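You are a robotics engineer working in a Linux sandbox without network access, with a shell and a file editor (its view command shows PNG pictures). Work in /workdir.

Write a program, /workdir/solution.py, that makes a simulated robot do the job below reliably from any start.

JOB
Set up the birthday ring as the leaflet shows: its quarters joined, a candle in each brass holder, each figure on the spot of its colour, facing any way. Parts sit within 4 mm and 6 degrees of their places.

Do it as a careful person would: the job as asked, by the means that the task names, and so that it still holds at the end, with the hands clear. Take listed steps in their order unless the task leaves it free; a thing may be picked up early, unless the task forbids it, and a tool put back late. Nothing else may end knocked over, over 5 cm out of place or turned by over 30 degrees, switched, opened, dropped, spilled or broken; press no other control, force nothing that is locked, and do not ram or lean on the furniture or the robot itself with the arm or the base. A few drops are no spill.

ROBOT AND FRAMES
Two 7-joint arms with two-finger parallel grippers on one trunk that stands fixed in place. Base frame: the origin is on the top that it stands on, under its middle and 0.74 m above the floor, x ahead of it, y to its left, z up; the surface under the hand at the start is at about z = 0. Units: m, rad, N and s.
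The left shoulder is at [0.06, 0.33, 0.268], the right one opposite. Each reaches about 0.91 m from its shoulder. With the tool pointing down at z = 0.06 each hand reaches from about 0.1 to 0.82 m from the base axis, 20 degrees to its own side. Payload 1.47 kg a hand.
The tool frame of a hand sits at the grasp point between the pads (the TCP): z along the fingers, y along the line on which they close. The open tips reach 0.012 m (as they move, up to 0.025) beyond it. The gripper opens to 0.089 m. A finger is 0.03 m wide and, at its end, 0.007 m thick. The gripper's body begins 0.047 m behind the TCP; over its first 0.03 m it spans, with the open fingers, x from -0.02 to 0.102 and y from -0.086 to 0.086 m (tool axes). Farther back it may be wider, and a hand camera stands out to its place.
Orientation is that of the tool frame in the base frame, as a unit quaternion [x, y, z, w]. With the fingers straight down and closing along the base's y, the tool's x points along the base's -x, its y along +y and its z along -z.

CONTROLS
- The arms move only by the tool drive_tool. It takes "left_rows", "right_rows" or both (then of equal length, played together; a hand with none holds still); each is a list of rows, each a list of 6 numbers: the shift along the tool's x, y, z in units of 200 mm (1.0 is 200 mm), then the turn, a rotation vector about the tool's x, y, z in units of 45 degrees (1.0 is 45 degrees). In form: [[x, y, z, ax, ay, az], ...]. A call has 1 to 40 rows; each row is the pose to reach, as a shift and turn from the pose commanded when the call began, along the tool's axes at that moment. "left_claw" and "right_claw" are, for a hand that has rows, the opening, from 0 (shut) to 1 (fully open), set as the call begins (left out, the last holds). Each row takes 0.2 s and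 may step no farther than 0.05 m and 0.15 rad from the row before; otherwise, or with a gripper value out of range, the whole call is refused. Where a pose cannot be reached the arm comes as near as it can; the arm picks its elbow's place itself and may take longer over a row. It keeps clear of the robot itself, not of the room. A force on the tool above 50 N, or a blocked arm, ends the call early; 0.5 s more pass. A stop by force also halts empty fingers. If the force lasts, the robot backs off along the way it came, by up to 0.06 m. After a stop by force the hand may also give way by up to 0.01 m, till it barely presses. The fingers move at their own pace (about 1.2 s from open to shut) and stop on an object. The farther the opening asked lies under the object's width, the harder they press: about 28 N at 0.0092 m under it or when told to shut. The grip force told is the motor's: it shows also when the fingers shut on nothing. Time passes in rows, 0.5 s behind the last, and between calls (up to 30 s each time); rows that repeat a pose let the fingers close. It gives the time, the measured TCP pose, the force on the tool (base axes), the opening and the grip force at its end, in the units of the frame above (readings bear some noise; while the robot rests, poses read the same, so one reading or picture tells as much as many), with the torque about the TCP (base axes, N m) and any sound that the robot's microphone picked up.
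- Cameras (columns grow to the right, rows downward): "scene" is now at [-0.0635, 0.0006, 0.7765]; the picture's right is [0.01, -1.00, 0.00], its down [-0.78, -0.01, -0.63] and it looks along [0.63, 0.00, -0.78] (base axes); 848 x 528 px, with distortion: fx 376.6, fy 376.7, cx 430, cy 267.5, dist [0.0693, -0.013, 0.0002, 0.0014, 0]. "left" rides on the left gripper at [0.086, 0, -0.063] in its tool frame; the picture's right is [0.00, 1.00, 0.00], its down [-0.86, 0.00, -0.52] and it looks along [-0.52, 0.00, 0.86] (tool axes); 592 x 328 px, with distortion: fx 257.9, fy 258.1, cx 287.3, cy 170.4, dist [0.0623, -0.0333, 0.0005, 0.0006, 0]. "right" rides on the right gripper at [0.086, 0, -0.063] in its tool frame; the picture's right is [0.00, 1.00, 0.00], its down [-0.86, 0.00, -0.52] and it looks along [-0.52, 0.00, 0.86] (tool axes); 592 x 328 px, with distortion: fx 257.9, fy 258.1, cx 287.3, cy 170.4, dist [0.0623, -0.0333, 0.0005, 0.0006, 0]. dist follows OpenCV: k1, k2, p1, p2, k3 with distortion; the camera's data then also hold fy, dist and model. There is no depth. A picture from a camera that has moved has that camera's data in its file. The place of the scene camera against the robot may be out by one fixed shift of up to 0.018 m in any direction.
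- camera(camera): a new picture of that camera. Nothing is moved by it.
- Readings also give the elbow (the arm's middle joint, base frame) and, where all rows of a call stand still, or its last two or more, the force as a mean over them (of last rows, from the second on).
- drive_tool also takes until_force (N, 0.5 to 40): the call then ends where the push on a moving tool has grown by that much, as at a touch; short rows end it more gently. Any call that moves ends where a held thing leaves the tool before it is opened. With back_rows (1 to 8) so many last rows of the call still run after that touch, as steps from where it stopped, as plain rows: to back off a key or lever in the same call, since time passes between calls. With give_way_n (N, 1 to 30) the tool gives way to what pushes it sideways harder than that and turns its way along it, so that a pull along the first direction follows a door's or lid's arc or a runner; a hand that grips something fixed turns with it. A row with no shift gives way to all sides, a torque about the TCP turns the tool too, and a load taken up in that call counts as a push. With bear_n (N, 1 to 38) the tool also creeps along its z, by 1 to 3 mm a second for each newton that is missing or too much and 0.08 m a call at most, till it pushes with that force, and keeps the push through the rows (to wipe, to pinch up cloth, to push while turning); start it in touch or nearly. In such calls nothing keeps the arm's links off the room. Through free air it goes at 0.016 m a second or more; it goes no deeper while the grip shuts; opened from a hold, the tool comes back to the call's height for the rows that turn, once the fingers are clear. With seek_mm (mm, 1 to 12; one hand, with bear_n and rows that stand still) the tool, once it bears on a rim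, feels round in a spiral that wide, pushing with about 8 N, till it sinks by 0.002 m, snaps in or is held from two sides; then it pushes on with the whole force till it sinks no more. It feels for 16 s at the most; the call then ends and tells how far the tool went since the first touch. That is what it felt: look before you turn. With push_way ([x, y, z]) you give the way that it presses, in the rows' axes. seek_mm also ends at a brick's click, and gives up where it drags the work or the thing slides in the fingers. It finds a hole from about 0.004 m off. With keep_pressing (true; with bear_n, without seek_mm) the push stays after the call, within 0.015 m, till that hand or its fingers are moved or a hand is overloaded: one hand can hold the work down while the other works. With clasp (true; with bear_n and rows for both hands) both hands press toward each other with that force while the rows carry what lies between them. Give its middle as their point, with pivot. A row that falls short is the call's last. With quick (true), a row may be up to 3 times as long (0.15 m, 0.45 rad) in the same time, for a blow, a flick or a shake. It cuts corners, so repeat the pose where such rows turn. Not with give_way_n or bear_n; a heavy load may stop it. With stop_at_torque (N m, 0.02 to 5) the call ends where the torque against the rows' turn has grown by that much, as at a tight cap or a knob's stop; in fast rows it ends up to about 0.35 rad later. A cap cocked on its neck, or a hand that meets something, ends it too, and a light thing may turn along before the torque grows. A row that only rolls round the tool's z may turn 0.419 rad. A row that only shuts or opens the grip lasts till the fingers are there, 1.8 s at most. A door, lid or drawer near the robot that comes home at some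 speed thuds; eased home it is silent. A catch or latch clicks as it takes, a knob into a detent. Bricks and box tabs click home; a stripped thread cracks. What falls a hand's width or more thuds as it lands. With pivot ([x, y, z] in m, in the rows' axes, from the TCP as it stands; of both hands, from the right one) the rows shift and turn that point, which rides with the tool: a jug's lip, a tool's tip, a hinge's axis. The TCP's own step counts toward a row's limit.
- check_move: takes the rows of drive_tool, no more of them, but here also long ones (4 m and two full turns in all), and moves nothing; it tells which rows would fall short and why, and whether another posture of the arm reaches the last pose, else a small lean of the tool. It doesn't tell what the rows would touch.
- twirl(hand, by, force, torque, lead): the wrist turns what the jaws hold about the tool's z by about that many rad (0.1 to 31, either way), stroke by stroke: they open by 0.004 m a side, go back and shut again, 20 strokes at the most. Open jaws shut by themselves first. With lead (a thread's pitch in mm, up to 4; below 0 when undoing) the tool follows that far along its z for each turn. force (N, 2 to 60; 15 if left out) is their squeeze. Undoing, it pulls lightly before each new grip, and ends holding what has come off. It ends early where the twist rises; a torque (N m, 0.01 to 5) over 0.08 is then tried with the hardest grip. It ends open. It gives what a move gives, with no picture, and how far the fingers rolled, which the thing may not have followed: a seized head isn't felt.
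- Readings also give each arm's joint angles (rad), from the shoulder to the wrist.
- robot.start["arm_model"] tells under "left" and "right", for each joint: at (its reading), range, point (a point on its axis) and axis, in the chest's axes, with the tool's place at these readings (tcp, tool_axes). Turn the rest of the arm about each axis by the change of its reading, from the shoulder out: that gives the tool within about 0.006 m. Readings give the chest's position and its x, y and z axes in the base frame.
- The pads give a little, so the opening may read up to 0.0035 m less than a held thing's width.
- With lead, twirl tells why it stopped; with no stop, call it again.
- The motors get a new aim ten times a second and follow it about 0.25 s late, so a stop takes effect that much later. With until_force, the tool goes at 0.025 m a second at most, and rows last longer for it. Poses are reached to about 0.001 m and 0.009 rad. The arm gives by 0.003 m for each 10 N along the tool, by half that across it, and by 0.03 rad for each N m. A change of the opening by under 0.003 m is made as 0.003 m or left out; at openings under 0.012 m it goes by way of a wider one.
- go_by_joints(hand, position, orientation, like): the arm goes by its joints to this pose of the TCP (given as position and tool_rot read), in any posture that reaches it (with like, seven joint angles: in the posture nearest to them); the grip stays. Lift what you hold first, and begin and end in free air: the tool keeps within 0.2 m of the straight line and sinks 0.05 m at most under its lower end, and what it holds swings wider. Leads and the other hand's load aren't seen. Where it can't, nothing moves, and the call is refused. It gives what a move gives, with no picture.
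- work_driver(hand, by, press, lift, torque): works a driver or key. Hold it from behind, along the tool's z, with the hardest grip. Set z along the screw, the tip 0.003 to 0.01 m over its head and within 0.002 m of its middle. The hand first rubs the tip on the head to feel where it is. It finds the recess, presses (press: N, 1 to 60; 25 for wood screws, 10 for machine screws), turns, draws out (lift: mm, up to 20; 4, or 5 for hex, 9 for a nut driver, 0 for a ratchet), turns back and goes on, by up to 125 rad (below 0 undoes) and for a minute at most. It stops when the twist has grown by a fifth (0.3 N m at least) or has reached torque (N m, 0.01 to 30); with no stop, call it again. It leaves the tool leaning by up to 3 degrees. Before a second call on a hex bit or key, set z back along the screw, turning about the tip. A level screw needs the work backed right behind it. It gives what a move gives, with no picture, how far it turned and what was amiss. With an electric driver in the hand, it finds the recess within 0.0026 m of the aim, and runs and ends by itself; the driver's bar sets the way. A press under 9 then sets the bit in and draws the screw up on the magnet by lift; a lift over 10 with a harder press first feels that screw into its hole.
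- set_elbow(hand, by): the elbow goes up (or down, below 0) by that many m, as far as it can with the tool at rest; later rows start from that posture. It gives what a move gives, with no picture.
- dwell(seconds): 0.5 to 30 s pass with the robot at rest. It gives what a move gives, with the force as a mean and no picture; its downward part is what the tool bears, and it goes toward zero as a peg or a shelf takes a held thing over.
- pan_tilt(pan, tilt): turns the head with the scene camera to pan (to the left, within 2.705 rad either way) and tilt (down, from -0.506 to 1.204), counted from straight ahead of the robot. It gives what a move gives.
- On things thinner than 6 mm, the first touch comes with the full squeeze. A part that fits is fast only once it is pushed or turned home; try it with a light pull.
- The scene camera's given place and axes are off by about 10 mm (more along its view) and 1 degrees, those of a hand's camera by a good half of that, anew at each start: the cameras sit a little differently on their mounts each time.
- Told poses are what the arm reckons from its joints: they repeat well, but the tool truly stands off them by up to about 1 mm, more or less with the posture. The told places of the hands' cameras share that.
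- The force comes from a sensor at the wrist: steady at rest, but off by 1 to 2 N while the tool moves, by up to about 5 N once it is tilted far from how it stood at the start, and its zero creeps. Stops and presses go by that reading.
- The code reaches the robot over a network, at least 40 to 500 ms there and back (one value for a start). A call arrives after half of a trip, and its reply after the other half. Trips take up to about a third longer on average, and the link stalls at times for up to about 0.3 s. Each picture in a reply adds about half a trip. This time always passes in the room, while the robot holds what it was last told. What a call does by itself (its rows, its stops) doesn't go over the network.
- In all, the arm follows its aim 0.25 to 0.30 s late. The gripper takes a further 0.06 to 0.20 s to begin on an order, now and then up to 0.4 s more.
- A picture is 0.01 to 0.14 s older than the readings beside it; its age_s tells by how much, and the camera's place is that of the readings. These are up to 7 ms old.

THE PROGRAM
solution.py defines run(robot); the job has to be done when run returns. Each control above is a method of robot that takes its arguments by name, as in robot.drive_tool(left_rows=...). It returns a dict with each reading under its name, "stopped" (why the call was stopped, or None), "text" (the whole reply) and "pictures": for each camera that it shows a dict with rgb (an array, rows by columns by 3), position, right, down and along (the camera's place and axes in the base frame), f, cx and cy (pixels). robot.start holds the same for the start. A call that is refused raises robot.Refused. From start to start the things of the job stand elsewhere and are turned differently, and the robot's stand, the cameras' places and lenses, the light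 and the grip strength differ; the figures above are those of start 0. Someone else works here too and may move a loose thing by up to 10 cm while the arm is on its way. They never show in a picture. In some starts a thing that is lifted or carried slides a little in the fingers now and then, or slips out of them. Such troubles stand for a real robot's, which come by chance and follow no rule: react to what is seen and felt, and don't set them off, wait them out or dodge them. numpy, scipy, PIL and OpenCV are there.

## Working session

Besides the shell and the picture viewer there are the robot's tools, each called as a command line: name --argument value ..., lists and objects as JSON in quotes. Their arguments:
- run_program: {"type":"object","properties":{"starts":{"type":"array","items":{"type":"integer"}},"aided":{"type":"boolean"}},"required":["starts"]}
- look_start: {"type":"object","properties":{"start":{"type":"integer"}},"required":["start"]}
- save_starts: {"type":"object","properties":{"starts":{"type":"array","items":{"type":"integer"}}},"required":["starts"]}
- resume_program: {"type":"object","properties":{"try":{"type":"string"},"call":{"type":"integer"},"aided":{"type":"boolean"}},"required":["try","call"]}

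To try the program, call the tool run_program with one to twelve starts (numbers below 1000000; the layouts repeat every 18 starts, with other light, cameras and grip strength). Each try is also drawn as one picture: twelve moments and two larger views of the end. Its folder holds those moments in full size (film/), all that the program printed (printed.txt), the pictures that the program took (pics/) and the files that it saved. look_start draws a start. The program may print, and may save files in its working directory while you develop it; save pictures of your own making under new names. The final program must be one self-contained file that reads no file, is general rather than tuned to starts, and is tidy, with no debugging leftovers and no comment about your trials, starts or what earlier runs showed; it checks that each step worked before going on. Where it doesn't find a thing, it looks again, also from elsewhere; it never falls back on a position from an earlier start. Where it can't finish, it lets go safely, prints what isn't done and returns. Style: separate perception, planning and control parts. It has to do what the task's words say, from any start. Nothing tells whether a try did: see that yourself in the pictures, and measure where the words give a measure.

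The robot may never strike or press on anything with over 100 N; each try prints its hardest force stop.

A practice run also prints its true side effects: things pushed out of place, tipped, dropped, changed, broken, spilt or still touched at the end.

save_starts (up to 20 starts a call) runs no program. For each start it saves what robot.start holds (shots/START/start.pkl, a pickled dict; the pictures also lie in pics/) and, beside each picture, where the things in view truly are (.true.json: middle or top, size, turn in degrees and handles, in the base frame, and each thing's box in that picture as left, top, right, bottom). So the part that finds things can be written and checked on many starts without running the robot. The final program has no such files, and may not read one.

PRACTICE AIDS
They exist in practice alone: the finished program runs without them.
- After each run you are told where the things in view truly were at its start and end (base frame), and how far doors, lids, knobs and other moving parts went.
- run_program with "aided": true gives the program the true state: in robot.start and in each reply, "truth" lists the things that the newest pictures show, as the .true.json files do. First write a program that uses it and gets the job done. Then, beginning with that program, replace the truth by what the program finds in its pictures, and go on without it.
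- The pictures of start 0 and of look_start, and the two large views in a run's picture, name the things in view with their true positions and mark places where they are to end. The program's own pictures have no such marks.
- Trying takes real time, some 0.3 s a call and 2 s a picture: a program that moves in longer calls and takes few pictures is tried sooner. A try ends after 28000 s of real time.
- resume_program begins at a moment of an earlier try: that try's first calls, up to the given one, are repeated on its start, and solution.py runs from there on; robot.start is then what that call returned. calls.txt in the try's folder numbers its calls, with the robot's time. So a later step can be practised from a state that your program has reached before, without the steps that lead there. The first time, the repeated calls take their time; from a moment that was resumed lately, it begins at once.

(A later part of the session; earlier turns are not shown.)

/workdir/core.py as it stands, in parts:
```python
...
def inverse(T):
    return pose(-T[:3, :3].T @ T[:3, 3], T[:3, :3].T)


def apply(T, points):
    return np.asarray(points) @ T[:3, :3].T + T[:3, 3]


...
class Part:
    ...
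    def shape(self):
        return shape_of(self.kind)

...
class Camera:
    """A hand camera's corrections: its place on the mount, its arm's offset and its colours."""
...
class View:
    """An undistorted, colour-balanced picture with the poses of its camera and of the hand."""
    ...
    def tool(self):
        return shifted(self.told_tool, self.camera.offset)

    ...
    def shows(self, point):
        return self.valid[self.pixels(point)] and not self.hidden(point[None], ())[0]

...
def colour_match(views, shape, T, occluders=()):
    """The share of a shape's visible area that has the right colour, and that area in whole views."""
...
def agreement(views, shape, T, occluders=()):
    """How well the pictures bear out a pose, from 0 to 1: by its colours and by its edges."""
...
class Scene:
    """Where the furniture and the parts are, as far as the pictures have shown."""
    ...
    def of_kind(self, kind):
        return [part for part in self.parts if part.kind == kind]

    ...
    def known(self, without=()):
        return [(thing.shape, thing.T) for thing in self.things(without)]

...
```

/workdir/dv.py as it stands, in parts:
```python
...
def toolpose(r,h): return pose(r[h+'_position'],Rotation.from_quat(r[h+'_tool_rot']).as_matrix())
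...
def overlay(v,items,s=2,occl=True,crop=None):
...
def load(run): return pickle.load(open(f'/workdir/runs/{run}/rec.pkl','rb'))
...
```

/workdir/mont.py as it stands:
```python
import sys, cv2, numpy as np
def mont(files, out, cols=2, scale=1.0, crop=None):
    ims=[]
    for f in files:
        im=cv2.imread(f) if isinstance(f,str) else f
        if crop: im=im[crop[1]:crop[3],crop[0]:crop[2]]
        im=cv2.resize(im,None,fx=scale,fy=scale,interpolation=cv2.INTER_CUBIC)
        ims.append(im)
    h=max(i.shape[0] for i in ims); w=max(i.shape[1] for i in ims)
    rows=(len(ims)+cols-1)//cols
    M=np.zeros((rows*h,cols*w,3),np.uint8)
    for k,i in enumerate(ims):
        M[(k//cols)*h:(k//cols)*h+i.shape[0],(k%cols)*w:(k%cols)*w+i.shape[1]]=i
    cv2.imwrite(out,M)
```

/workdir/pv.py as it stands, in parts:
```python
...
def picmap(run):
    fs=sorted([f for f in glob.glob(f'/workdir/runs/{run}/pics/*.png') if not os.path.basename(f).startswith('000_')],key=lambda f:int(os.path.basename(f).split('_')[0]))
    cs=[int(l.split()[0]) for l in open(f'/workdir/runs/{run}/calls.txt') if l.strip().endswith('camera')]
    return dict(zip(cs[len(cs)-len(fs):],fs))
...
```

```bash
cd /workdir; cat v/all.txt | cut -c1-220; ls runs/011_start14; grep -v "elbow\|refit\|^\[[0-9]*\]     held" runs/011_start14/printed.txt | cut -c1-170 | head -150
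```

```text
0 23s leafl:0.62     [] (array([ 0.3364, -0.0253]), 3)
1 25s leafl:0.68 light:0.69     [] (array([ 0.2704, -0.008 ]), -5)
2 25s leafl:0.62     [] (array([0.3175, 0.0049]), -2)
3 27s leafl:0.67 light:0.70     [] (array([0.3152, 0.0371]), 11)
4 49s leafl:0.64 b:0.70 boat:0.73 light:0.63     [] (array([0.2974, 0.0154]), -14)
5 32s leafl:0.64 light:0.73     [] (array([0.3037, 0.0521]), 2)
6 25s leafl:0.63     [] (array([0.3076, 0.0508]), 2)
7 26s leafl:0.67 light:0.68     [] (array([0.2821, 0.0539]), 6)
8 29s leafl:0.69 light:0.70     [] (array([ 0.2829, -0.0017]), 0)
9 26s leafl:0.68 light:0.72     [] (array([ 0.2809, -0.0251]), 6)
10 23s light:0.73     [] (array([ 0.2822, -0.0061]), -3)
11 24s leafl:0.66     [] (array([0.3179, 0.0657]), 8)
12 26s leafl:0.73 light:0.71     [] (array([ 0.2605, -0.0271]), 1)
13 31s leafl:0.65     [] (array([0.3184, 0.0806]), 5)
14 45s leafl:0.66     [] (array([0.3165, 0.0198]), 0)
15 24s leafl:0.64 light:0.73     [] (array([ 0.3041, -0.0056]), -15)
16 24s leafl:0.66 light:0.72     [] (array([0.3029, 0.0205]), 1)
17 26s leafl:0.65     [] (array([0.3258, 0.0113]), -1)
calls.txt
film
film.png
pics
printed.txt
rec.pkl
snaps.pkl
solution.py
[56] FIND 17 views 35s leaflet:0.68
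[56] MOVE blue l c0.8 (g0.0 p0.0 r0.3) w50 [0.462 0.026 0.027] az41 lean0 -> [0.596 0.03  0.027] az105 lean0 FINAL t=84
[68]     lower 0.3 of 0 gap 0.0512 off (-0.9 1.3)
[71]     misfit (0.7 -0.0 0.3)
[71] MOVE red r c2.4 (g0.0 p0.7 r0.3) w50 [ 0.543 -0.277  0.035] az86 lean10 -> [0.459 0.106 0.026] az15 lean10 FINAL t=143
[86]     lower -0.5 of 20 gap 0.0515 off (0.6 -0.6)
[89]     misfit (0.8 -0.7 0.2)
[89] MOVE green r c0.5 (g0.0 p0.2 r0.0) w50 [ 0.64  -0.281  0.035] az-94 lean0 -> [ 0.518 -0.102  0.027] az15 lean0 FINAL t=181
[103]     lower 0.6 of 20 gap 0.0512 off (0.7 -0.5)
[106]     misfit (0.6 -0.5 0.1)
[106] MOVE yellow r c0.6 (g0.0 p0.1 r0.1) w50 [ 0.438 -0.235  0.036] az63 lean0 -> [ 0.384 -0.025  0.026] az-75 lean0 FINAL t=214
[120]     lower 19.1 of 20 gap 0.0512 off (0.1 -0.6)
[124]     lower 0.1 of 20 gap 0.0512 off (-0.2 -0.1)
[127]     misfit (0.5 -0.0 0.1)
[127] MOVE holder l c2.2 (g0.6 p0.3 r0.1) w21 [0.72  0.233 0.043] az-10 lean9 -> [0.467 0.104 0.049] az-61 lean10 FINAL t=250
[140]     press give_way_n (-2.5 -0.6 -14.8) 0.3deg F(-0.3 -0.7 3.1)
[140]     lower 1.9 of 14 gap 0.0208 off (0.7 -1.1)
[143]     misfit (1.3 -0.0 0.0)
[143] MOVE holder l c1.6 (g0.6 p0.0 r0.8) w21 [0.726 0.282 0.041] az-9 lean0 -> [ 0.393 -0.031  0.047] az-45 lean0 FINAL t=289
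[155]     press give_way_n (0.4 0.2 -15.3) 0.3deg F(-0.2 0.5 5.2)
[155]     lower 1.5 of 14 gap 0.0208 off (1.4 -0.5)
[158]     misfit (0.3 -0.0 0.0)
[158] MOVE holder l c0.4 (g0.0 p0.0 r0.3) w21 [0.715 0.405 0.041] az23 lean0 -> [0.599 0.033 0.046] az-0 lean0 FINAL t=322
[170]     press give_way_n (-0.8 0.9 -16.9) 0.2deg F(-1.1 0.4 5.3)
[170]     lower -0.2 of 14 gap 0.0195 off (0.5 -0.0)
[173]     misfit (0.8 -0.0 0.0)
[173] MOVE holder l c2.5 (g0.6 p1.3 r0.3) w21 [0.677 0.316 0.048] az5 lean10 -> [ 0.525 -0.107  0.05 ] az-46 lean10 FINAL t=355
[180]     !! stopped in row 3 (left hand): the held thing left the tool; the commanded pose is now the measured one
Trouble: the holder slipped out of the fingers.
[189] FIND 4 views 1s holder:0.89@[0.671 0.316 0.02 ]/2
[189] MOVE holder l c1.9 (g0.6 p0.8 r0.1) w21 [0.668 0.317 0.05 ] az-48 lean9 -> [ 0.519 -0.099  0.05 ] az-61 lean10 FINAL t=389
[196]     !! stopped in row 2 (left hand): the held thing left the tool; the commanded pose is now the measured one
Trouble: the holder slipped out of the fingers.
[205] FIND 4 views 2s holder:0.55
[237] FIND 14 views 5s holder:0.49
[248] FIND 4 views 2s holder:0.61@[0.675 0.313 0.026]/31
[248] MOVE holder l c1.3 (g0.0 p0.4 r0.1) w21 [0.682 0.311 0.051] az-20 lean11 -> [ 0.517 -0.097  0.047] az-61 lean20 FINAL t=500
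[261]     press give_way_n (-5.6 -0.2 -14.6) 0.3deg F(-1.6 0.2 5.0)
[261]     lower 3.2 of 14 gap 0.0195 off (1.7 -0.4)
[264]     misfit (0.5 0.0 0.1)
[264] MOVE star l c0.2 (g0.0 p0.0 r0.0) w12 [0.523 0.315 0.062] az-90 lean0 -> [0.52  0.11  0.062] az-30 lean0 FINAL t=538
[274]     gone [('holder', array([ 0.384, -0.026,  0.02 ]))]
[276]     press give_way_n (0.3 -0.7 -15.5) 0.3deg F(-0.2 -0.5 5.2)
[276]     lower 1.1 of 14 gap 0.012 off (0.9 -1.1)
[279]     misfit (0.6 0.1 0.1)
[287] FIND 4 views 2s holder:0.55
[319] FIND 14 views 4s holder:0.12
[327] FIND 4 views 2s holder:0.52
[358] FIND 14 views 5s holder:0.12
[358] INSPECT
[371] FIND 5 views 2s holder:0.41
[379] FIND 4 views 2s holder:0.51
[410] FIND 14 views 5s holder:0.12
[420] FIND 4 views 2s holder:0.54
[453] FIND 14 views 5s holder:0.13
[453]     ring blue(1.6 -0.6 0.2) red(0.5 0.6 0.2) gree(1.6 1.2 0.6) yell(0.8 0.2 0.2) star(0.6 1.8 0.5) hold(0.4 1.6 0.1) hold(0.4 2.0 1.5) hold(0.5 1.3 1.0)
[453] MOVE boat l c1.4 (g0.0 p0.0 r0.0) w12 [0.597 0.193 0.062] az-90 lean10 -> [ 0.569 -0.075  0.062] az-46 lean10 FINAL t=893
Trouble: the boat has shifted too far in the fingers.
[472]     lower -8.8 of 0 gap 0.012 off (-0.4 -0.5)
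[484] FIND 4 views 2s holder:0.18
[484]     misfit (208.8 -6.1 0.1)
[484] MOVE boat l c0.4 (g0.0 p0.0 r0.0) w12 [0.645 0.119 0.056] az-15 lean10 -> [ 0.569 -0.074  0.062] az-46 lean10 FINAL t=957
[499]     press give_way_n (0.1 -0.2 -3.4) 0.9deg F(-1.4 0.0 4.6)
[499]     lower 12.6 of 14 gap 0.012 off (4.1 -1.2)
[503]     press give_way_n (-0.4 -0.2 -4.1) 0.2deg F(-1.3 0.0 4.6)
[504]     !! stopped in row 2 (left hand): it sank and bears again, or is held from two sides; the commanded pose is now the measured one
[504]     press seek_mm (-6.0 -2.6 -12.1) 0.6deg F(-1.1 -0.5 0.2)
[504]     lower 0.7 of 14 gap 0.012 off (-0.7 -3.2)
[507]     misfit (0.8 -0.0 0.2)
[507] MOVE tree l c0.9 (g0.0 p0.0 r0.2) w12 [0.66  0.412 0.056] az-25 lean9 -> [ 0.603 -0.023  0.062] az92 lean10 FINAL t=1012
[522]     press give_way_n (3.1 0.4 -16.4) 0.1deg F(-1.0 -0.7 4.0)
[522]     lower 1.0 of 14 gap 0.0115 off (-0.9 1.1)
[525]     misfit (0.1 0.0 0.1)
[525] MOVE lighthouse l c0.2 (g0.0 p0.0 r0.0) w12 [0.597 0.315 0.063] az-90 lean0 -> [0.57  0.081 0.064] az-28 lean0 FINAL t=1050
[538]     press give_way_n (-0.2 0.2 -15.7) 0.1deg F(-0.9 -0.3 4.6)
[538]     lower 1.3 of 14 gap 0.0115 off (0.8 -0.2)
[541]     misfit (0.9 0.1 0.1)
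[541] MOVE house l c0.8 (g0.0 p0.5 r0.0) w12 [0.703 0.153 0.056] az-105 lean0 -> [0.386 0.031 0.062] az-43 lean0 FINAL t=1087
[553]     press give_way_n (-0.5 0.1 -14.5) 0.2deg F(-0.7 -0.2 6.2)
[553]     lower 2.7 of 14 gap 0.0115 off (0.5 -0.7)
[556]     misfit (0.9 0.1 0.1)
[556] MOVE four l c0.2 (g0.0 p0.0 r0.0) w12 [0.523 0.253 0.062] az-90 lean1 -> [ 0.417 -0.073  0.062] az-43 lean0 FINAL t=1120
[568]     press give_way_n (0.0 -0.1 -16.6) 0.1deg F(-0.2 -0.1 5.2)
[568]     lower 0.5 of 14 gap 0.0115 off (0.1 -0.5)
[571]     misfit (1.0 0.0 0.3)
[571] MOVE heart l c0.2 (g0.0 p0.0 r0.0) w12 [0.523 0.191 0.062] az-90 lean0 -> [0.414 0.083 0.062] az-31 lean0 FINAL t=1152
[583]     press give_way_n (1.5 0.6 -14.7) 0.6deg F(-0.6 -0.8 4.0)
[583]     lower 2.7 of 14 gap 0.0115 off (1.4 -0.4)
[586]     misfit (1.2 0.1 0.1)
[586] MOVE fish l c0.2 (g0.0 p0.0 r0.0) w12 [0.523 0.377 0.062] az-90 lean0 -> [ 0.467 -0.101  0.061] az-46 lean0 FINAL t=1184
[598]     press give_way_n (-1.8 -0.1 -17.0) 0.1deg F(-0.8 0.5 4.9)
[598]     lower 0.6 of 14 gap 0.0115 off (-0.8 -0.7)
[601]     misfit (0.4 0.1 0.1)
[601] MOVE candle l c0.0 (g0.0 p0.0 r0.0) w12 [0.449 0.253 0.072] az-7 lean0 -> [0.463 0.112 0.089] az-25 lean0 FINAL t=1218
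[615]     press give_way_n (0.2 0.3 -4.6) 0.2deg F(-0.8 -0.2 3.6)
[615]     lower 11.8 of 14 gap 0.012 off (1.4 -0.1)
[619]     press give_way_n (-1.6 0.4 -18.9) 0.5deg F(-0.7 0.6 3.9)
[619]     lower -2.1 of 14 gap 0.012 off (-0.4 -0.1)
[622]     misfit (0.2 0.0 0.3)
[622] MOVE candle l c0.0 (g0.0 p0.0 r0.0) w12 [0.449 0.315 0.072] az2 lean0 -> [0.6   0.032 0.089] az-33 lean0 FINAL t=1259
[634]     press give_way_n (0.2 0.6 -18.0) 0.4deg F(-1.4 0.1 5.6)
[634]     lower -0.1 of 14 gap 0.012 off (0.4 -0.4)
[637]     misfit (3.6 -0.0 0.2)
[637] MOVE candle l c0.4 (g0.0 p0.0 r0.3) w12 [0.449 0.191 0.072] az-13 lean0 -> [ 0.523 -0.103  0.089] az-37 lean0 FINAL t=1291
[649]     press give_way_n (0.2 0.6 -16.7) 0.4deg F(-0.6 -0.1 4.2)
[649]     lower 0.2 of 14 gap 0.012 off (0.7 0.3)
[652]     misfit (1.2 -0.0 0.1)
[652] INSPECT
[663] FIND 5 views 2s holder:0.41
[671] FIND 4 views 3s holder:0.53
[701] FIND 14 views 5s holder:0.01
[711] FIND 4 views 2s holder:0.52
[744] FIND 14 views 5s holder:0.42
[744]     ring blue(1.1 -0.7 0.2) red(0.9 0.7 0.5) gree(1.1 1.0 0.2) yell(0.9 0.4 0.2) star(0.6 1.7 0.5) boat(0.6 2.7 0.7) tree(0.3 1.6 0.1) ligh(0.8 1.8 0.8) hous(0.8 0.
Not in place: holder, candle.
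746 calls, 268 pictures, 1592s real, cpu 145s
```

View /workdir/runs/011_start14/film.png

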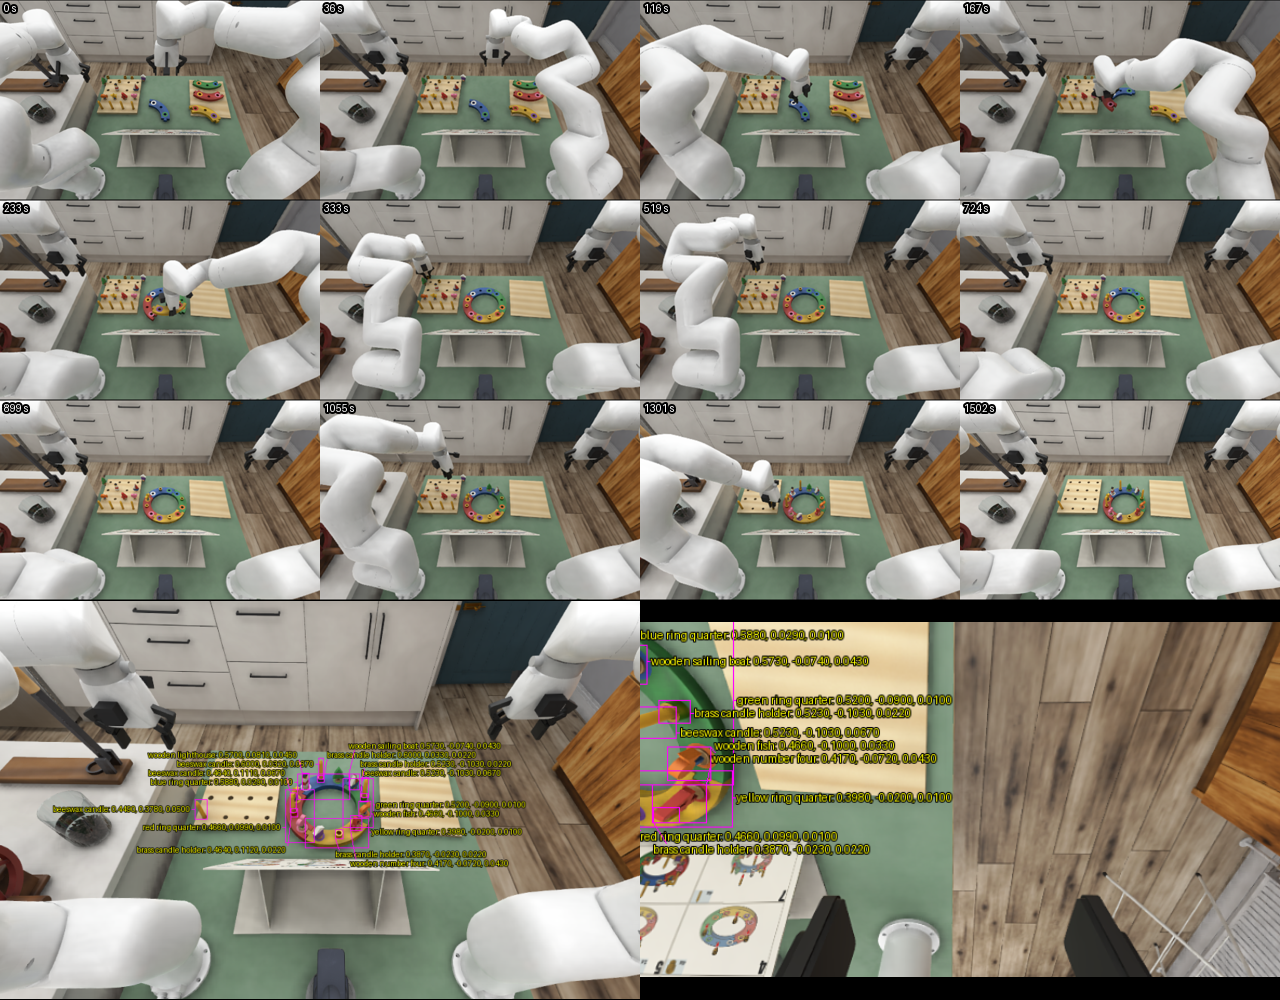

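```bash
cd /workdir && grep -v "elbow\|refit\|^\[[0-9]*\]     held\|misfit" runs/011_start17/printed.txt | cut -c1-190 | head -130; cat v/plan.txt | cut -c1-150 | grep -c . ; grep "STUCK\|NO MOVE\|moves\|Error" v/plan.txt
```

```text
[56] FIND 17 views 33s leaflet:0.67
[56] MOVE blue l c0.5 (g0.0 p0.0 r0.0) w50 [0.48  0.037 0.027] az25 lean0 -> [0.589 0.053 0.027] az120 lean0 FINAL t=103
Trouble: the fingers met something beside the blue.
[68]     gone [('blue', array([0.475, 0.047, 0.01 ]))]
[68] FIND 4 views 1s blue:0.96@[ 0.493 -0.013  0.01 ]/0
[68] MOVE blue l c0.5 (g0.0 p0.0 r0.0) w50 [ 0.497 -0.024  0.027] az20 lean0 -> [0.589 0.053 0.027] az120 lean0 FINAL t=160
[81]     lower -0.1 of 0 gap 0.0512 off (0.3 -0.9)
[84] MOVE red r c1.3 (g0.0 p0.2 r0.1) w50 [ 0.527 -0.274  0.035] az89 lean0 -> [0.439 0.092 0.027] az30 lean0 FINAL t=201
[99]     lower 1.0 of 20 gap 0.0512 off (0.7 0.1)
[102] MOVE green r c0.6 (g0.0 p0.2 r0.1) w50 [ 0.657 -0.144  0.034] az-117 lean5 -> [ 0.548 -0.097  0.027] az30 lean0 FINAL t=244
[111]     !! stopped in row 2 (right hand): the held thing left the tool; the commanded pose is now the measured one
Trouble: the green slipped out of the fingers.
[120] FIND 4 views 1s green:0.94@[ 0.664 -0.152  0.018]/5
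[120] MOVE green r c0.6 (g0.0 p0.2 r0.0) w50 [ 0.654 -0.145  0.034] az-116 lean5 -> [ 0.549 -0.096  0.027] az30 lean0 FINAL t=281
[136]     lower 0.2 of 20 gap 0.0512 off (1.1 1.0)
[139] MOVE yellow r c0.6 (g0.0 p0.2 r0.1) w50 [ 0.43  -0.272  0.036] az89 lean0 -> [ 0.399 -0.058  0.026] az120 lean0 FINAL t=329
[152]     lower 19.1 of 20 gap 0.0512 off (-0.7 1.8)
[156]     lower -0.6 of 20 gap 0.0512 off (-0.9 0.9)
[159] MOVE holder l c1.9 (g0.6 p0.0 r0.1) w21 [0.721 0.207 0.043] az-8 lean10 -> [0.444 0.087 0.049] az-45 lean10 FINAL t=369
[172]     press give_way_n (-2.6 -0.8 -16.0) 0.3deg F(-0.3 0.1 5.2)
[172]     lower 1.6 of 14 gap 0.0207 off (1.9 1.1)
[175] MOVE holder l c2.0 (g0.6 p0.4 r0.8) w21 [0.72  0.309 0.041] az-5 lean1 -> [0.598 0.047 0.047] az-30 lean0 FINAL t=411
[187]     press give_way_n (0.0 -0.3 -16.0) 0.8deg F(0.2 0.5 5.2)
[187]     lower 0.7 of 14 gap 0.0196 off (1.0 0.7)
[190] MOVE holder l c1.3 (g0.0 p0.9 r0.3) w21 [0.67  0.192 0.047] az-12 lean0 -> [ 0.4   -0.059  0.047] az15 lean0 FINAL t=449
[202]     press give_way_n (0.8 0.7 -16.0) 0.3deg F(0.3 0.6 4.3)
[202]     lower 1.1 of 14 gap 0.0193 off (-0.0 0.5)
[205] MOVE holder l c1.2 (g0.6 p0.1 r0.2) w21 [0.718 0.374 0.043] az-0 lean10 -> [ 0.555 -0.103  0.049] az-45 lean10 FINAL t=486
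[218]     press give_way_n (-2.7 -1.2 -16.3) 0.7deg F(0.4 0.3 4.3)
[218]     lower 0.8 of 14 gap 0.0196 off (1.4 -0.1)
[221] MOVE star l c0.2 (g0.0 p0.0 r0.0) w12 [0.522 0.316 0.062] az-90 lean0 -> [0.495 0.107 0.062] az-30 lean0 FINAL t=526
[233]     press give_way_n (-0.5 -0.3 -15.6) 0.1deg F(-0.2 0.2 5.0)
[233]     lower 1.1 of 14 gap 0.012 off (-0.8 0.5)
[236]     gone [('holder', array([ 0.4  , -0.059,  0.02 ]))]
Trouble: the holder is not where it was.
[246] FIND 4 views 2s holder:0.51
[279] FIND 14 views 4s holder:0.18
[287] FIND 4 views 2s holder:0.51
[319] FIND 14 views 5s holder:0.32
[319] INSPECT
[333] FIND 5 views 2s holder:0.40
[341] FIND 4 views 2s holder:0.50
[373] FIND 14 views 5s holder:0.17
[383] FIND 4 views 2s holder:0.53
[417] FIND 14 views 5s holder:0.05
[417]     ring blue(1.0 0.4 0.4) red(0.6 0.3 0.1) gree(1.2 0.6 0.4) yell(1.2 -0.3 0.3) star(0.4 1.9 0.2) hold(0.3 1.2 0.8) hold(0.7 1.5 0.3) hold(0.6 1.2 0.2)
[417] MOVE boat l c1.3 (g0.0 p0.0 r0.0) w12 [0.596 0.194 0.062] az-90 lean10 -> [ 0.59  -0.058  0.062] az-30 lean10 FINAL t=948
Trouble: the boat has shifted too far in the fingers.
[437]     lower -7.8 of 0 gap 0.012 off (-1.0 0.4)
[440]     gone [('boat', array([0.639, 0.12 , 0.035]))]
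[449] FIND 4 views 5s boat:0.77@[0.589 0.13  0.016]/115 holder:0.18
[449] MOVE tree l c0.2 (g0.0 p0.0 r0.0) w12 [0.596 0.378 0.062] az-90 lean0 -> [ 0.606 -0.003  0.062] az-30 lean0 FINAL t=1026
[461]     press give_way_n (0.7 0.0 -15.3) 0.2deg F(0.0 0.9 6.0)
[461]     lower 1.6 of 14 gap 0.0115 off (0.6 0.4)
[464] MOVE lighthouse l c0.9 (g0.3 p0.1 r0.0) w12 [0.406 0.393 0.063] az-49 lean11 -> [0.553 0.09  0.068] az-29 lean10 FINAL t=1072
[476]     press give_way_n (3.0 -0.4 -16.2) 0.7deg F(1.4 0.0 4.0)
[476]     lower 0.8 of 14 gap 0.0115 off (0.1 0.0)
[479]     gone [('holder', array([0.592, 0.05 , 0.023]))]
Trouble: the holder is not where it was.
[489] FIND 4 views 2s holder:0.77@[0.591 0.051 0.022]/0 holder:0.19
[489] MOVE house l c0.2 (g0.0 p0.0 r0.0) w12 [0.596 0.254 0.062] az-90 lean0 -> [ 0.385 -0.004  0.062] az-45 lean0 FINAL t=1134
[502]     press give_way_n (-1.2 0.6 -16.4) 0.8deg F(-0.1 1.3 4.3)
[502]     lower 0.9 of 14 gap 0.0115 off (-1.1 0.8)
[505] MOVE four l c1.0 (g0.0 p0.6 r0.0) w12 [0.473 0.152 0.056] az13 lean9 -> [ 0.442 -0.1    0.063] az-45 lean10 FINAL t=1182
[519]     press give_way_n (3.3 0.2 -18.9) 0.5deg F(-0.2 0.9 5.2)
[519]     lower -1.8 of 14 gap 0.0115 off (-1.0 0.6)
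[522] MOVE heart l c0.2 (g0.0 p0.0 r0.0) w12 [0.522 0.192 0.062] az-90 lean0 -> [0.4   0.052 0.062] az-45 lean0 FINAL t=1225
[534]     press give_way_n (0.6 0.7 -16.3) 0.4deg F(-0.6 0.5 4.9)
[534]     lower 1.4 of 14 gap 0.0115 off (0.4 0.4)
[537] MOVE fish l c0.2 (g0.0 p0.0 r0.0) w12 [0.522 0.378 0.062] az-90 lean1 -> [ 0.497 -0.114  0.062] az-45 lean0 FINAL t=1265
[549]     press give_way_n (-0.2 -0.6 -16.2) 0.7deg F(-0.5 -0.3 4.7)
[549]     lower 0.6 of 14 gap 0.0115 off (0.1 1.0)
[552] MOVE candle l c0.0 (g0.0 p0.0 r0.0) w12 [0.448 0.254 0.072] az-16 lean0 -> [0.592 0.051 0.089] az-29 lean0 FINAL t=1307
[564]     press give_way_n (-0.5 -1.1 -18.4) 0.4deg F(-1.2 0.9 5.8)
[564]     lower -1.4 of 14 gap 0.012 off (-0.4 0.5)
[567] MOVE candle l c0.2 (g0.0 p0.0 r0.2) w12 [0.448 0.192 0.072] az-18 lean0 -> [ 0.552 -0.098  0.089] az-43 lean0 FINAL t=1348
Trouble: the candle does not sit in the fingers as it should.
[581]     gone [('holder', array([0.44 , 0.091, 0.022]))]
[583]     lower -0.4 of 0 gap 0.012 off (-0.2 0.4)
[594] FIND 4 views 3s holder:0.83@[0.44  0.091 0.022]/1 holder:0.45
[594] MOVE candle l c0.0 (g0.0 p0.0 r0.0) w12 [0.381 0.14  0.068] az-37 lean0 -> [0.44  0.091 0.089] az-33 lean0 FINAL t=1414
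[606]     press give_way_n (0.0 0.1 -17.3) 0.6deg F(0.5 0.2 5.2)
[606]     lower -0.4 of 14 gap 0.012 off (0.0 0.8)
[609] MOVE candle l c0.2 (g0.0 p0.0 r0.2) w12 [0.448 0.316 0.072] az-0 lean0 -> [ 0.551 -0.098  0.089] az-44 lean0 FINAL t=1458
Trouble: the candle does not sit in the fingers as it should.
[637] FIND 4 views 2s holder:0.23 candle:0.88@[ 0.417 -0.2    0.015]/90
[637] MOVE candle l c1.0 (g0.0 p0.1 r0.2) w12 [0.449 0.378 0.072] az3 lean0 -> [ 0.552 -0.098  0.089] az-43 lean0 FINAL t=1527
Trouble: the candle does not sit in the fingers as it should.
[654]     lower 1.1 of 0 gap 0.012 off (0.4 -0.2)
[667] FIND 4 views 3s holder:0.19
[667] MOVE candle l c0.2 (g0.0 p0.0 r0.2) w12 [0.381 0.14  0.067] az-32 lean0 -> [ 0.552 -0.098  0.09 ] az-41 lean0 FINAL t=1603
[677]     gone [('candle', array([0.592, 0.05 , 0.068]))]
[679]     press give_way_n (0.7 0.0 -17.9) 0.5deg F(-0.2 1.1 3.7)
[679]     lower -0.7 of 14 gap 0.012 off (0.7 0.5)
[691]     gone [('candle', array([ 0.553, -0.1  ,  0.067]))]
[691] FIND 4 views 4s holder:0.14 candle:0.75@[0.592 0.05  0.067]/0 candle:0.60@[ 0.552 -0.099  0.066]/1
[691] INSPECT
[705] FIND 5 views 2s holder:0.36
[713] FIND 4 views 2s holder:0.46
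[744] FIND 14 views 6s holder:0.11
[754] FIND 4 views 2s holder:0.41
[787] FIND 14 views 5s holder:0.29
[787]     ring blue(1.3 0.4 0.3) red(1.3 0.5 0.5) gree(1.4 0.0 0.5) yell(1.4 -0.0 0.3) star(0.4 1.9 0.2) tree(0.1 1.7 0.6) ligh(0.7 1.8 0.6) hous(1.2 1.1 1.1) four(0.8 1.0 1.4) hear(1.0 1.5 
Not in place: boat, holder, candle.
789 calls, 276 pictures, 1860s real, cpu 188s
85
 moves 21 placed 20 8s
 moves 22 placed 20 18s
 moves 21 placed 20 2s
 moves 20 placed 20 4s
 NO MOVE
 STUCK ['holder']
 moves 33 placed 19 156s
 STUCK ['holder']
 NO MOVE
 STUCK ['holder']
 moves 22 placed 20 4s
 STUCK ['green']
 NO MOVE
 NO MOVE
 STUCK ['holder', 'holder']
 moves 22 placed 20 104s
 moves 21 placed 20 3s
 STUCK ['holder']
 moves 20 placed 20 4s
 moves 20 placed 20 2s
 NO MOVE
 STUCK ['holder']
 moves 20 placed 20 7s
```

```bash
cd /workdir && cat replay.py pv.py; cat >> dv.py <<'E'
class Run:
    """views of a recorded run with its calibration, and scenes from its snapshots"""
    def __init__(s,run):
        s.run=run; s.log=load(run); s.snaps=pickle.load(open(f'/workdir/runs/{run}/snaps.pkl','rb')); s.M=picmap(run); s.cams={}; s.cache={}
        for h,row in zip(('left','right'),s.snaps[0]['arms']):
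            c=s.cams[h]=Camera(); _,_,c.correction,c.offset,c.gain,m=row; c.mounts=[m]*300
    def last(s,c):
        while s.log[c][0]=='camera' or isinstance(s.log[c][2],str): c-=1
        return s.log[c][2]
    def pics(s,lo=0,hi=99999): return [c for c,l in enumerate(s.log) if l and l[0]=='camera' and lo<=c<=hi]
    def __getitem__(s,c):
        if c not in s.cache:
            h=s.log[c][1]['camera']; p=dict(s.log[c][2]['pictures'][h]); p['rgb']=cv2.imread(s.M[c])[:,:,::-1]; r=s.last(c)
            v=View(p,s.cams[h],toolpose(r,h),r[h+'_finger_gap']); v.side=h; v.index=c; s.cache[c]=v
        return s.cache[c]
    def scene(s,c,after=False):
        sn=[x for x in s.snaps if x['call']>=c][0] if after else [x for x in s.snaps if x['call']<=c][-1]; sc=Scene()
        for t,row in zip((*sc.furniture.values(),*sc.parts),sn['things']): t.T,t.placed=row
        sc.site=sn['site']; return sc
def label(im,t): cv2.putText(im,str(t),(4,16),0,0.55,(0,0,0),3); cv2.putText(im,str(t),(4,16),0,0.55,(255,255,255),1); return im
def grid(ims,cols,f='/workdir/v/a.png'):
    ims=ims+[np.zeros_like(ims[0])]*(-len(ims)%cols); cv2.imwrite(f,np.vstack([np.hstack(ims[i:i+cols]) for i in range(0,len(ims),cols)]))
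E
cat > t6.py <<'E'
from dv import *
ims=[]
for run,c0,cs in (('011_start14',264,(274,)+tuple(range(280,288))),('011_start17',221,(236,)+tuple(range(237,247)))):
    R=Run(run); sc=R.scene(c0); y=sc.of_kind('yellow')[0]; h=min(sc.of_kind('holder'),key=lambda h:np.linalg.norm(h.middle-y.middle))
    for c in R.pics(cs[0],cs[-1]):
        v=R[c]
        if not v.shows(h.middle): continue
        o=sc.known([h]); cm=colour_match([v],h.shape,h.T,o); a=agreement([v],h.shape,h.T,o)
        print(c,np.round(cm,2),round(a,2))
        ims.append(label(overlay(v,[(h.shape,h.T)],4,crop=(h.middle,130)),f'{c} {cm[0]:.2f} {a:.2f}'))
        ims.append(overlay(v,[],4,crop=(h.middle,130)))
grid(ims,6)
E
python t6.py
```

```text
"""python replay.py RUN : feeds a run's recorded replies to the present solution.py"""
import sys,pickle,cv2,numpy as np
from pv import picmap
class Done(BaseException): pass
class Replay:
    replay=True
    class Refused(Exception): pass
    def __init__(s,run,upto=10**6): s.log=pickle.load(open(f'/workdir/runs/{run}/rec.pkl','rb')); s.i=sum(e is None for e in s.log); s.start=s.log[s.i][2]; s.upto=upto; s.pics=picmap(run)
    def __getattr__(s,name):
        def call(**kw):
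            if name=='dwell' and s.log[s.i][0]=='start' and s.i: return s.start
            s.i+=1
            if s.i>=min(len(s.log),s.upto) or s.log[s.i][0]!=name: print('replay ends at',s.i); raise Done
            if isinstance(s.log[s.i][2],str): raise s.Refused(s.log[s.i][2])
            r=s.log[s.i][2]
            if name=='camera': r=dict(r,pictures={c:dict(p,rgb=cv2.imread(s.pics[s.i])[:,:,::-1]) for c,p in r['pictures'].items()})
            return r
        return call
def replay(run,upto=10**6,quiet=False,file='/workdir/solution.py'):
    import types,io,contextlib
    m=types.ModuleType('sol'); sys.modules['sol']=m; exec(compile(open(file).read(),file,'exec'),m.__dict__)
    init=m.Job.__init__
    def keep(job,robot): init(job,robot); m.JOB=job
    m.Job.__init__=keep
    with contextlib.redirect_stdout(io.StringIO() if quiet else sys.stdout):
        try: m.run(Replay(run,upto))
        except Done: pass
    return m
if __name__=='__main__': replay(sys.argv[1],*map(int,sys.argv[2:]))
"""python pv.py RUN out cols scale x0,y0,x1,y1 call call ... : montage of the pictures of these calls"""
import sys,glob,os,cv2
from mont import mont
def picmap(run):
    fs=sorted([f for f in glob.glob(f'/workdir/runs/{run}/pics/*.png') if not os.path.basename(f).startswith('000_')],key=lambda f:int(os.path.basename(f).split('_')[0]))
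    cs=[int(l.split()[0]) for l in open(f'/workdir/runs/{run}/calls.txt') if l.strip().endswith('camera')]
    return dict(zip(cs[len(cs)-len(fs):],fs))
if __name__=='__main__':
    run,out,cols,scale,crop=sys.argv[1:6]; M=picmap(run); ims=[]
    for c in sys.argv[6:]:
        im=cv2.imread(M[int(c)])
        if crop!='-': x0,y0,x1,y1=map(int,crop.split(',')); im=im[y0:y1,x0:x1]
        im=cv2.resize(im,None,fx=float(scale),fy=float(scale),interpolation=cv2.INTER_CUBIC); cv2.putText(im,c,(4,18),0,0.6,(255,255,0),2); ims.append(im)
    mont(ims,out,int(cols))
274 [0.25 0.68] 0.37
279 [0.35 0.75] 0.47
281 [0.49 0.85] 0.48
283 [0.64 0.84] 0.58
285 [0.65 0.85] 0.49
287 [0.63 0.84] 0.44
236 [0.4  0.76] 0.5
238 [0.5  0.85] 0.48
240 [0.6  0.85] 0.54
243 [0.57 0.85] 0.44
246 [0.62 0.85] 0.42
```

View /workdir/v/a.png

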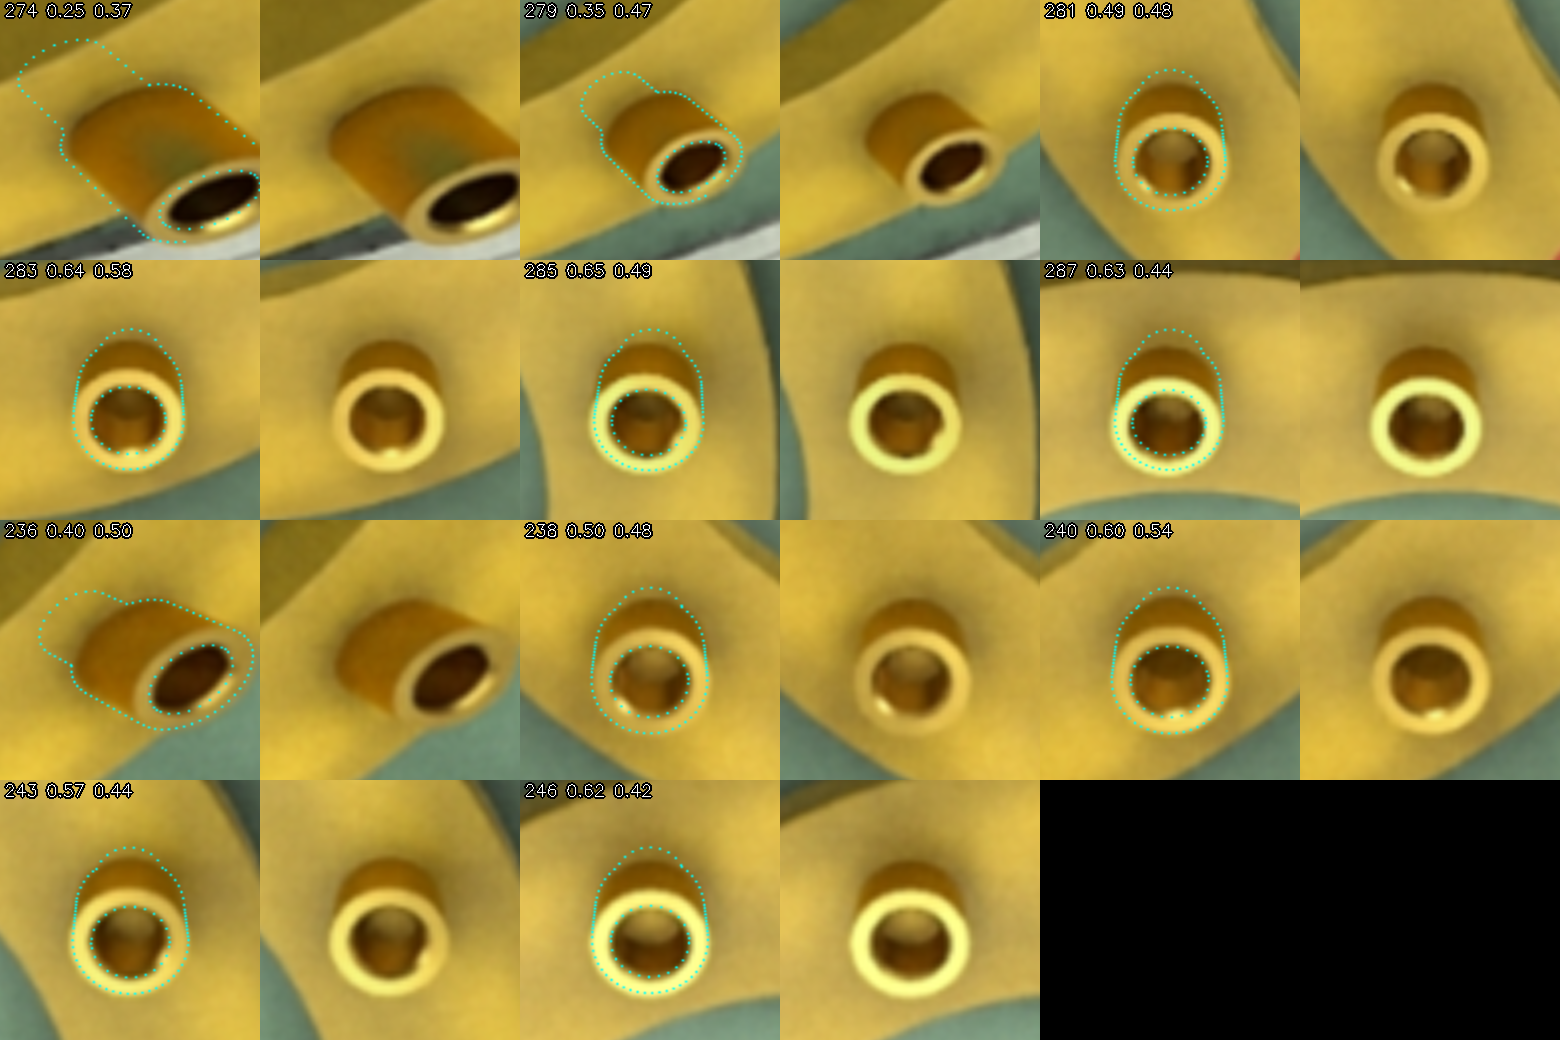

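```bash
cd /workdir && grep -A14 "^\[453\] MOVE boat" runs/011_start14/printed.txt | cut -c1-140; grep -A22 "^\[484\] MOVE boat" runs/011_start14/printed.txt | cut -c1-140; grep -A12 "^\[417\] MOVE boat" runs/011_start17/printed.txt | cut -c1-140;  grep -A12 "^\[567\] MOVE\|^\[609\] MOVE" runs/011_start17/printed.txt | cut -c1-140; python - <<'E'
from dv import *
for run,a,b in (('011_start14',453,500),('011_start17',417,440),('011_start17',567,582),('011_start17',609,630)): print(Run(run).pics(a,b))
E
```

```text
[453] MOVE boat l c1.4 (g0.0 p0.0 r0.0) w12 [0.597 0.193 0.062] az-90 lean10 -> [ 0.569 -0.075  0.062] az-46 lean10 FINAL t=893
[456]     refit boat (-0.1 -0.1 -0.1)(-0.1 -0.1 0.5) 0.81
[460]     held (0.1 0.0 0.1)(-0.2 7.8 0.1) 0.69
[463]     elbow -40 -> -40 0.9s (0.1 0.2 0.3)(0.0 -0.0 -0.1)
[465]     held (-7.7 -0.1 10.3)(0.3 -3.2 -0.2) 0.71
[465]     refit green (0.2 0.0 -0.7)(-0.0 -0.1 0.0) 0.94
Trouble: the boat has shifted too far in the fingers.
[468]     elbow -56 -> -40 0.9s (0.2 -0.8 0.8)(-0.0 -0.1 0.0)
[470]     held (-0.9 0.1 0.2)(-0.1 -2.0 -0.1) 0.72
[472]     lower -8.8 of 0 gap 0.012 off (-0.4 -0.5)
[475]     refit boat (6.1 -1.9 -0.1)(-0.1 0.1 0.0) 0.83
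[477]     elbow -62 -> -47 1.0s (0.2 -0.5 0.1)(0.0 0.0 0.0)
[484]     refit blue (-0.3 -0.5 0.0)(-0.0 -0.2 -0.0) 0.95
[484]     refit green (-0.1 0.1 0.1)(0.4 0.2 0.1) 0.94
[484]     refit holder (0.2 0.6 -1.0)(3.0 0.1 -0.2) 0.76
[484] MOVE boat l c0.4 (g0.0 p0.0 r0.0) w12 [0.645 0.119 0.056] az-15 lean10 -> [ 0.569 -0.074  0.062] az-46 lean10 FINAL t=957
[487]     refit boat (-0.1 -0.4 -0.1)(0.1 -0.0 -0.3) 0.81
[491]     held (-1.0 -0.1 -0.2)(-0.7 -5.9 0.2) 0.68
[495]     held (0.0 0.0 0.0)(-0.0 0.2 -0.2) 0.63
[495]     refit green (0.1 0.0 0.1)(-0.4 -0.2 -0.1) 0.93
[497]     held (-0.1 0.1 -0.0)(-0.0 -0.0 -0.2) 0.62
[497]     refit green (-0.1 -0.0 0.0)(-0.1 -0.1 -0.0) 0.94
[499]     press give_way_n (0.1 -0.2 -3.4) 0.9deg F(-1.4 0.0 4.6)
[499]     lower 12.6 of 14 gap 0.012 off (4.1 -1.2)
[501]     held (-0.1 0.1 0.0)(0.2 -0.0 -0.5) 0.61
[501]     refit green (0.5 -0.3 -0.1)(-0.0 -0.0 -0.1) 0.95
[503]     press give_way_n (-0.4 -0.2 -4.1) 0.2deg F(-1.3 0.0 4.6)
[504]     !! stopped in row 2 (left hand): it sank and bears again, or is held from two sides; the commanded pose is now the measured one
[504]     press seek_mm (-6.0 -2.6 -12.1) 0.6deg F(-1.1 -0.5 0.2)
[504]     lower 0.7 of 14 gap 0.012 off (-0.7 -3.2)
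[507]     refit blue (1.8 1.4 -0.9)(0.1 0.0 1.1) 0.93
[507]     refit green (4.0 0.8 0.1)(0.0 0.1 0.1) 0.91
[507]     refit boat (-2.2 -2.6 0.0)(-0.4 -0.1 -1.3) 0.80
[507]     misfit (0.8 -0.0 0.2)
[507] MOVE tree l c0.9 (g0.0 p0.0 r0.2) w12 [0.66  0.412 0.056] az-25 lean9 -> [ 0.603 -0.023  0.062] az92 lean10 FINAL t=1012
[509]     elbow -37 -> -37 0.9s (0.0 0.0 0.0)(0.1 -0.1 -0.0)
[510]     refit tree (-0.0 0.5 0.1)(0.3 0.4 -0.3) 0.83
[514]     held (-0.1 -0.3 -0.0)(0.2 0.9 1.0) 0.65
[417] MOVE boat l c1.3 (g0.0 p0.0 r0.0) w12 [0.596 0.194 0.062] az-90 lean10 -> [ 0.59  -0.058  0.062] az-30 lean10 FINAL t=948
[420]     elbow -36 -> -36 1.1s (-0.2 0.2 0.2)(0.0 0.0 0.1)
[421]     refit boat (-0.4 -0.3 -0.1)(-0.1 0.0 0.1) 0.81
[425]     held (-1.1 0.1 -0.2)(-0.1 8.3 0.1) 0.66
[428]     elbow -71 -> -60 1.3s (-0.1 -0.2 0.0)(0.2 0.4 0.2)
[430]     held (-6.6 -0.2 9.3)(0.2 -1.0 -0.3) 0.72
[430]     refit green (-0.5 0.0 -0.2)(0.3 0.1 0.1) 0.94
Trouble: the boat has shifted too far in the fingers.
[433]     elbow -64 -> -46 1.3s (-0.1 -0.0 0.2)(-0.0 -0.1 0.0)
[435]     held (-2.4 0.1 1.9)(-0.2 0.5 -0.1) 0.73
[437]     lower -7.8 of 0 gap 0.012 off (-1.0 0.4)
[440]     refit boat LOST
[440]     gone [('boat', array([0.639, 0.12 , 0.035]))]
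[567] MOVE candle l c0.2 (g0.0 p0.0 r0.2) w12 [0.448 0.192 0.072] az-18 lean0 -> [ 0.552 -0.098  0.089] az-43 lean0 FINAL t=1348
[569]     refit candle (-0.2 -0.1 -0.0)(-0.4 -0.4 -0.5) 0.85
[573]     held (-0.1 0.0 -0.0)(0.2 -0.1 -0.0) 0.63
[577]     held None
Trouble: the candle does not sit in the fingers as it should.
[581]     held (-1.6 -0.1 -0.1)(-0.1 -0.7 0.0) 0.62
[581]     gone [('holder', array([0.44 , 0.091, 0.022]))]
[583]     lower -0.4 of 0 gap 0.012 off (-0.2 0.4)
[586]     refit candle (1.0 0.1 -0.0)(-0.2 -0.2 -1.7) 0.81
[586]     misfit (293.7 -22.3 0.4)
[594]     refit red (-0.0 0.1 -1.2)(0.1 0.2 -0.2) 0.92
[594]     refit star (-0.3 0.0 0.6)(-0.3 0.2 0.3) 0.82
[594]     refit house (0.4 0.6 1.5)(-0.6 0.6 0.1) 0.85
--
[609] MOVE candle l c0.2 (g0.0 p0.0 r0.2) w12 [0.448 0.316 0.072] az-0 lean0 -> [ 0.551 -0.098  0.089] az-44 lean0 FINAL t=1458
[611]     refit candle (-0.1 0.2 -0.0)(0.2 -0.3 0.8) 0.87
[615]     held (0.3 0.0 0.0)(0.1 -9.3 0.0) 0.70
[618]     elbow 49 -> 32 1.3s (0.3 -0.4 0.7)(-0.1 -0.1 0.0)
[620]     held None
Trouble: the candle does not sit in the fingers as it should.
[623]     elbow 44 -> 23 1.3s (0.2 0.6 0.2)(0.1 -0.0 0.2)
[625]     held (-0.1 0.0 1.1)(0.2 6.3 0.0) 0.60
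[637] FIND 4 views 2s holder:0.23 candle:0.88@[ 0.417 -0.2    0.015]/90
[637] MOVE candle l c1.0 (g0.0 p0.1 r0.2) w12 [0.449 0.378 0.072] az3 lean0 -> [ 0.552 -0.098  0.089] az-43 lean0 FINAL t=1527
[640]     refit candle (-0.1 0.2 -0.0)(0.0 -0.0 -0.3) 0.87
[644]     held (-0.0 -0.3 0.0)(-0.5 0.0 0.0) 0.66
[648]     held None
[453, 456, 460, 465, 470, 475, 478, 480, 482, 484, 487, 491, 495, 497]
[417, 421, 425, 430, 435, 440]
[567, 569, 573, 577, 581]
[609, 611, 615, 620, 625]
```

```bash
cd /workdir && cat > t7.py <<'E'
from dv import *
ims=[]
def part_at(R,c0,kind,c):
    sc=R.scene(c0); v=R[c]; return sc,min(sc.of_kind(kind),key=lambda p:np.linalg.norm(p.middle-v.tool[:3,3]))
for run,c0,kind,cs in (('011_start14',453,'boat',(460,465,470)),('011_start14',484,'boat',(491,495,497)),('011_start17',567,'candle',(573,577,581)),('011_start17',609,'candle',(615,620,625))):
    R=Run(run); sc,p=part_at(R,c0,kind,cs[0]); held=inverse(R[cs[0]].tool)@p.T
    for c in cs:
        v=R[c]; T=v.tool@held; o=sc.known([p])
        ims.append(label(overlay(v,[(p.shape,T)],2.5,crop=(apply(T,p.shape.middle),200)),f'{c} {colour_match([v],p.shape,T,o)[0]:.2f} {agreement([v],p.shape,T,o):.2f}'))
grid(ims,3)
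E
python t7.py
```

```text
(no output)
```

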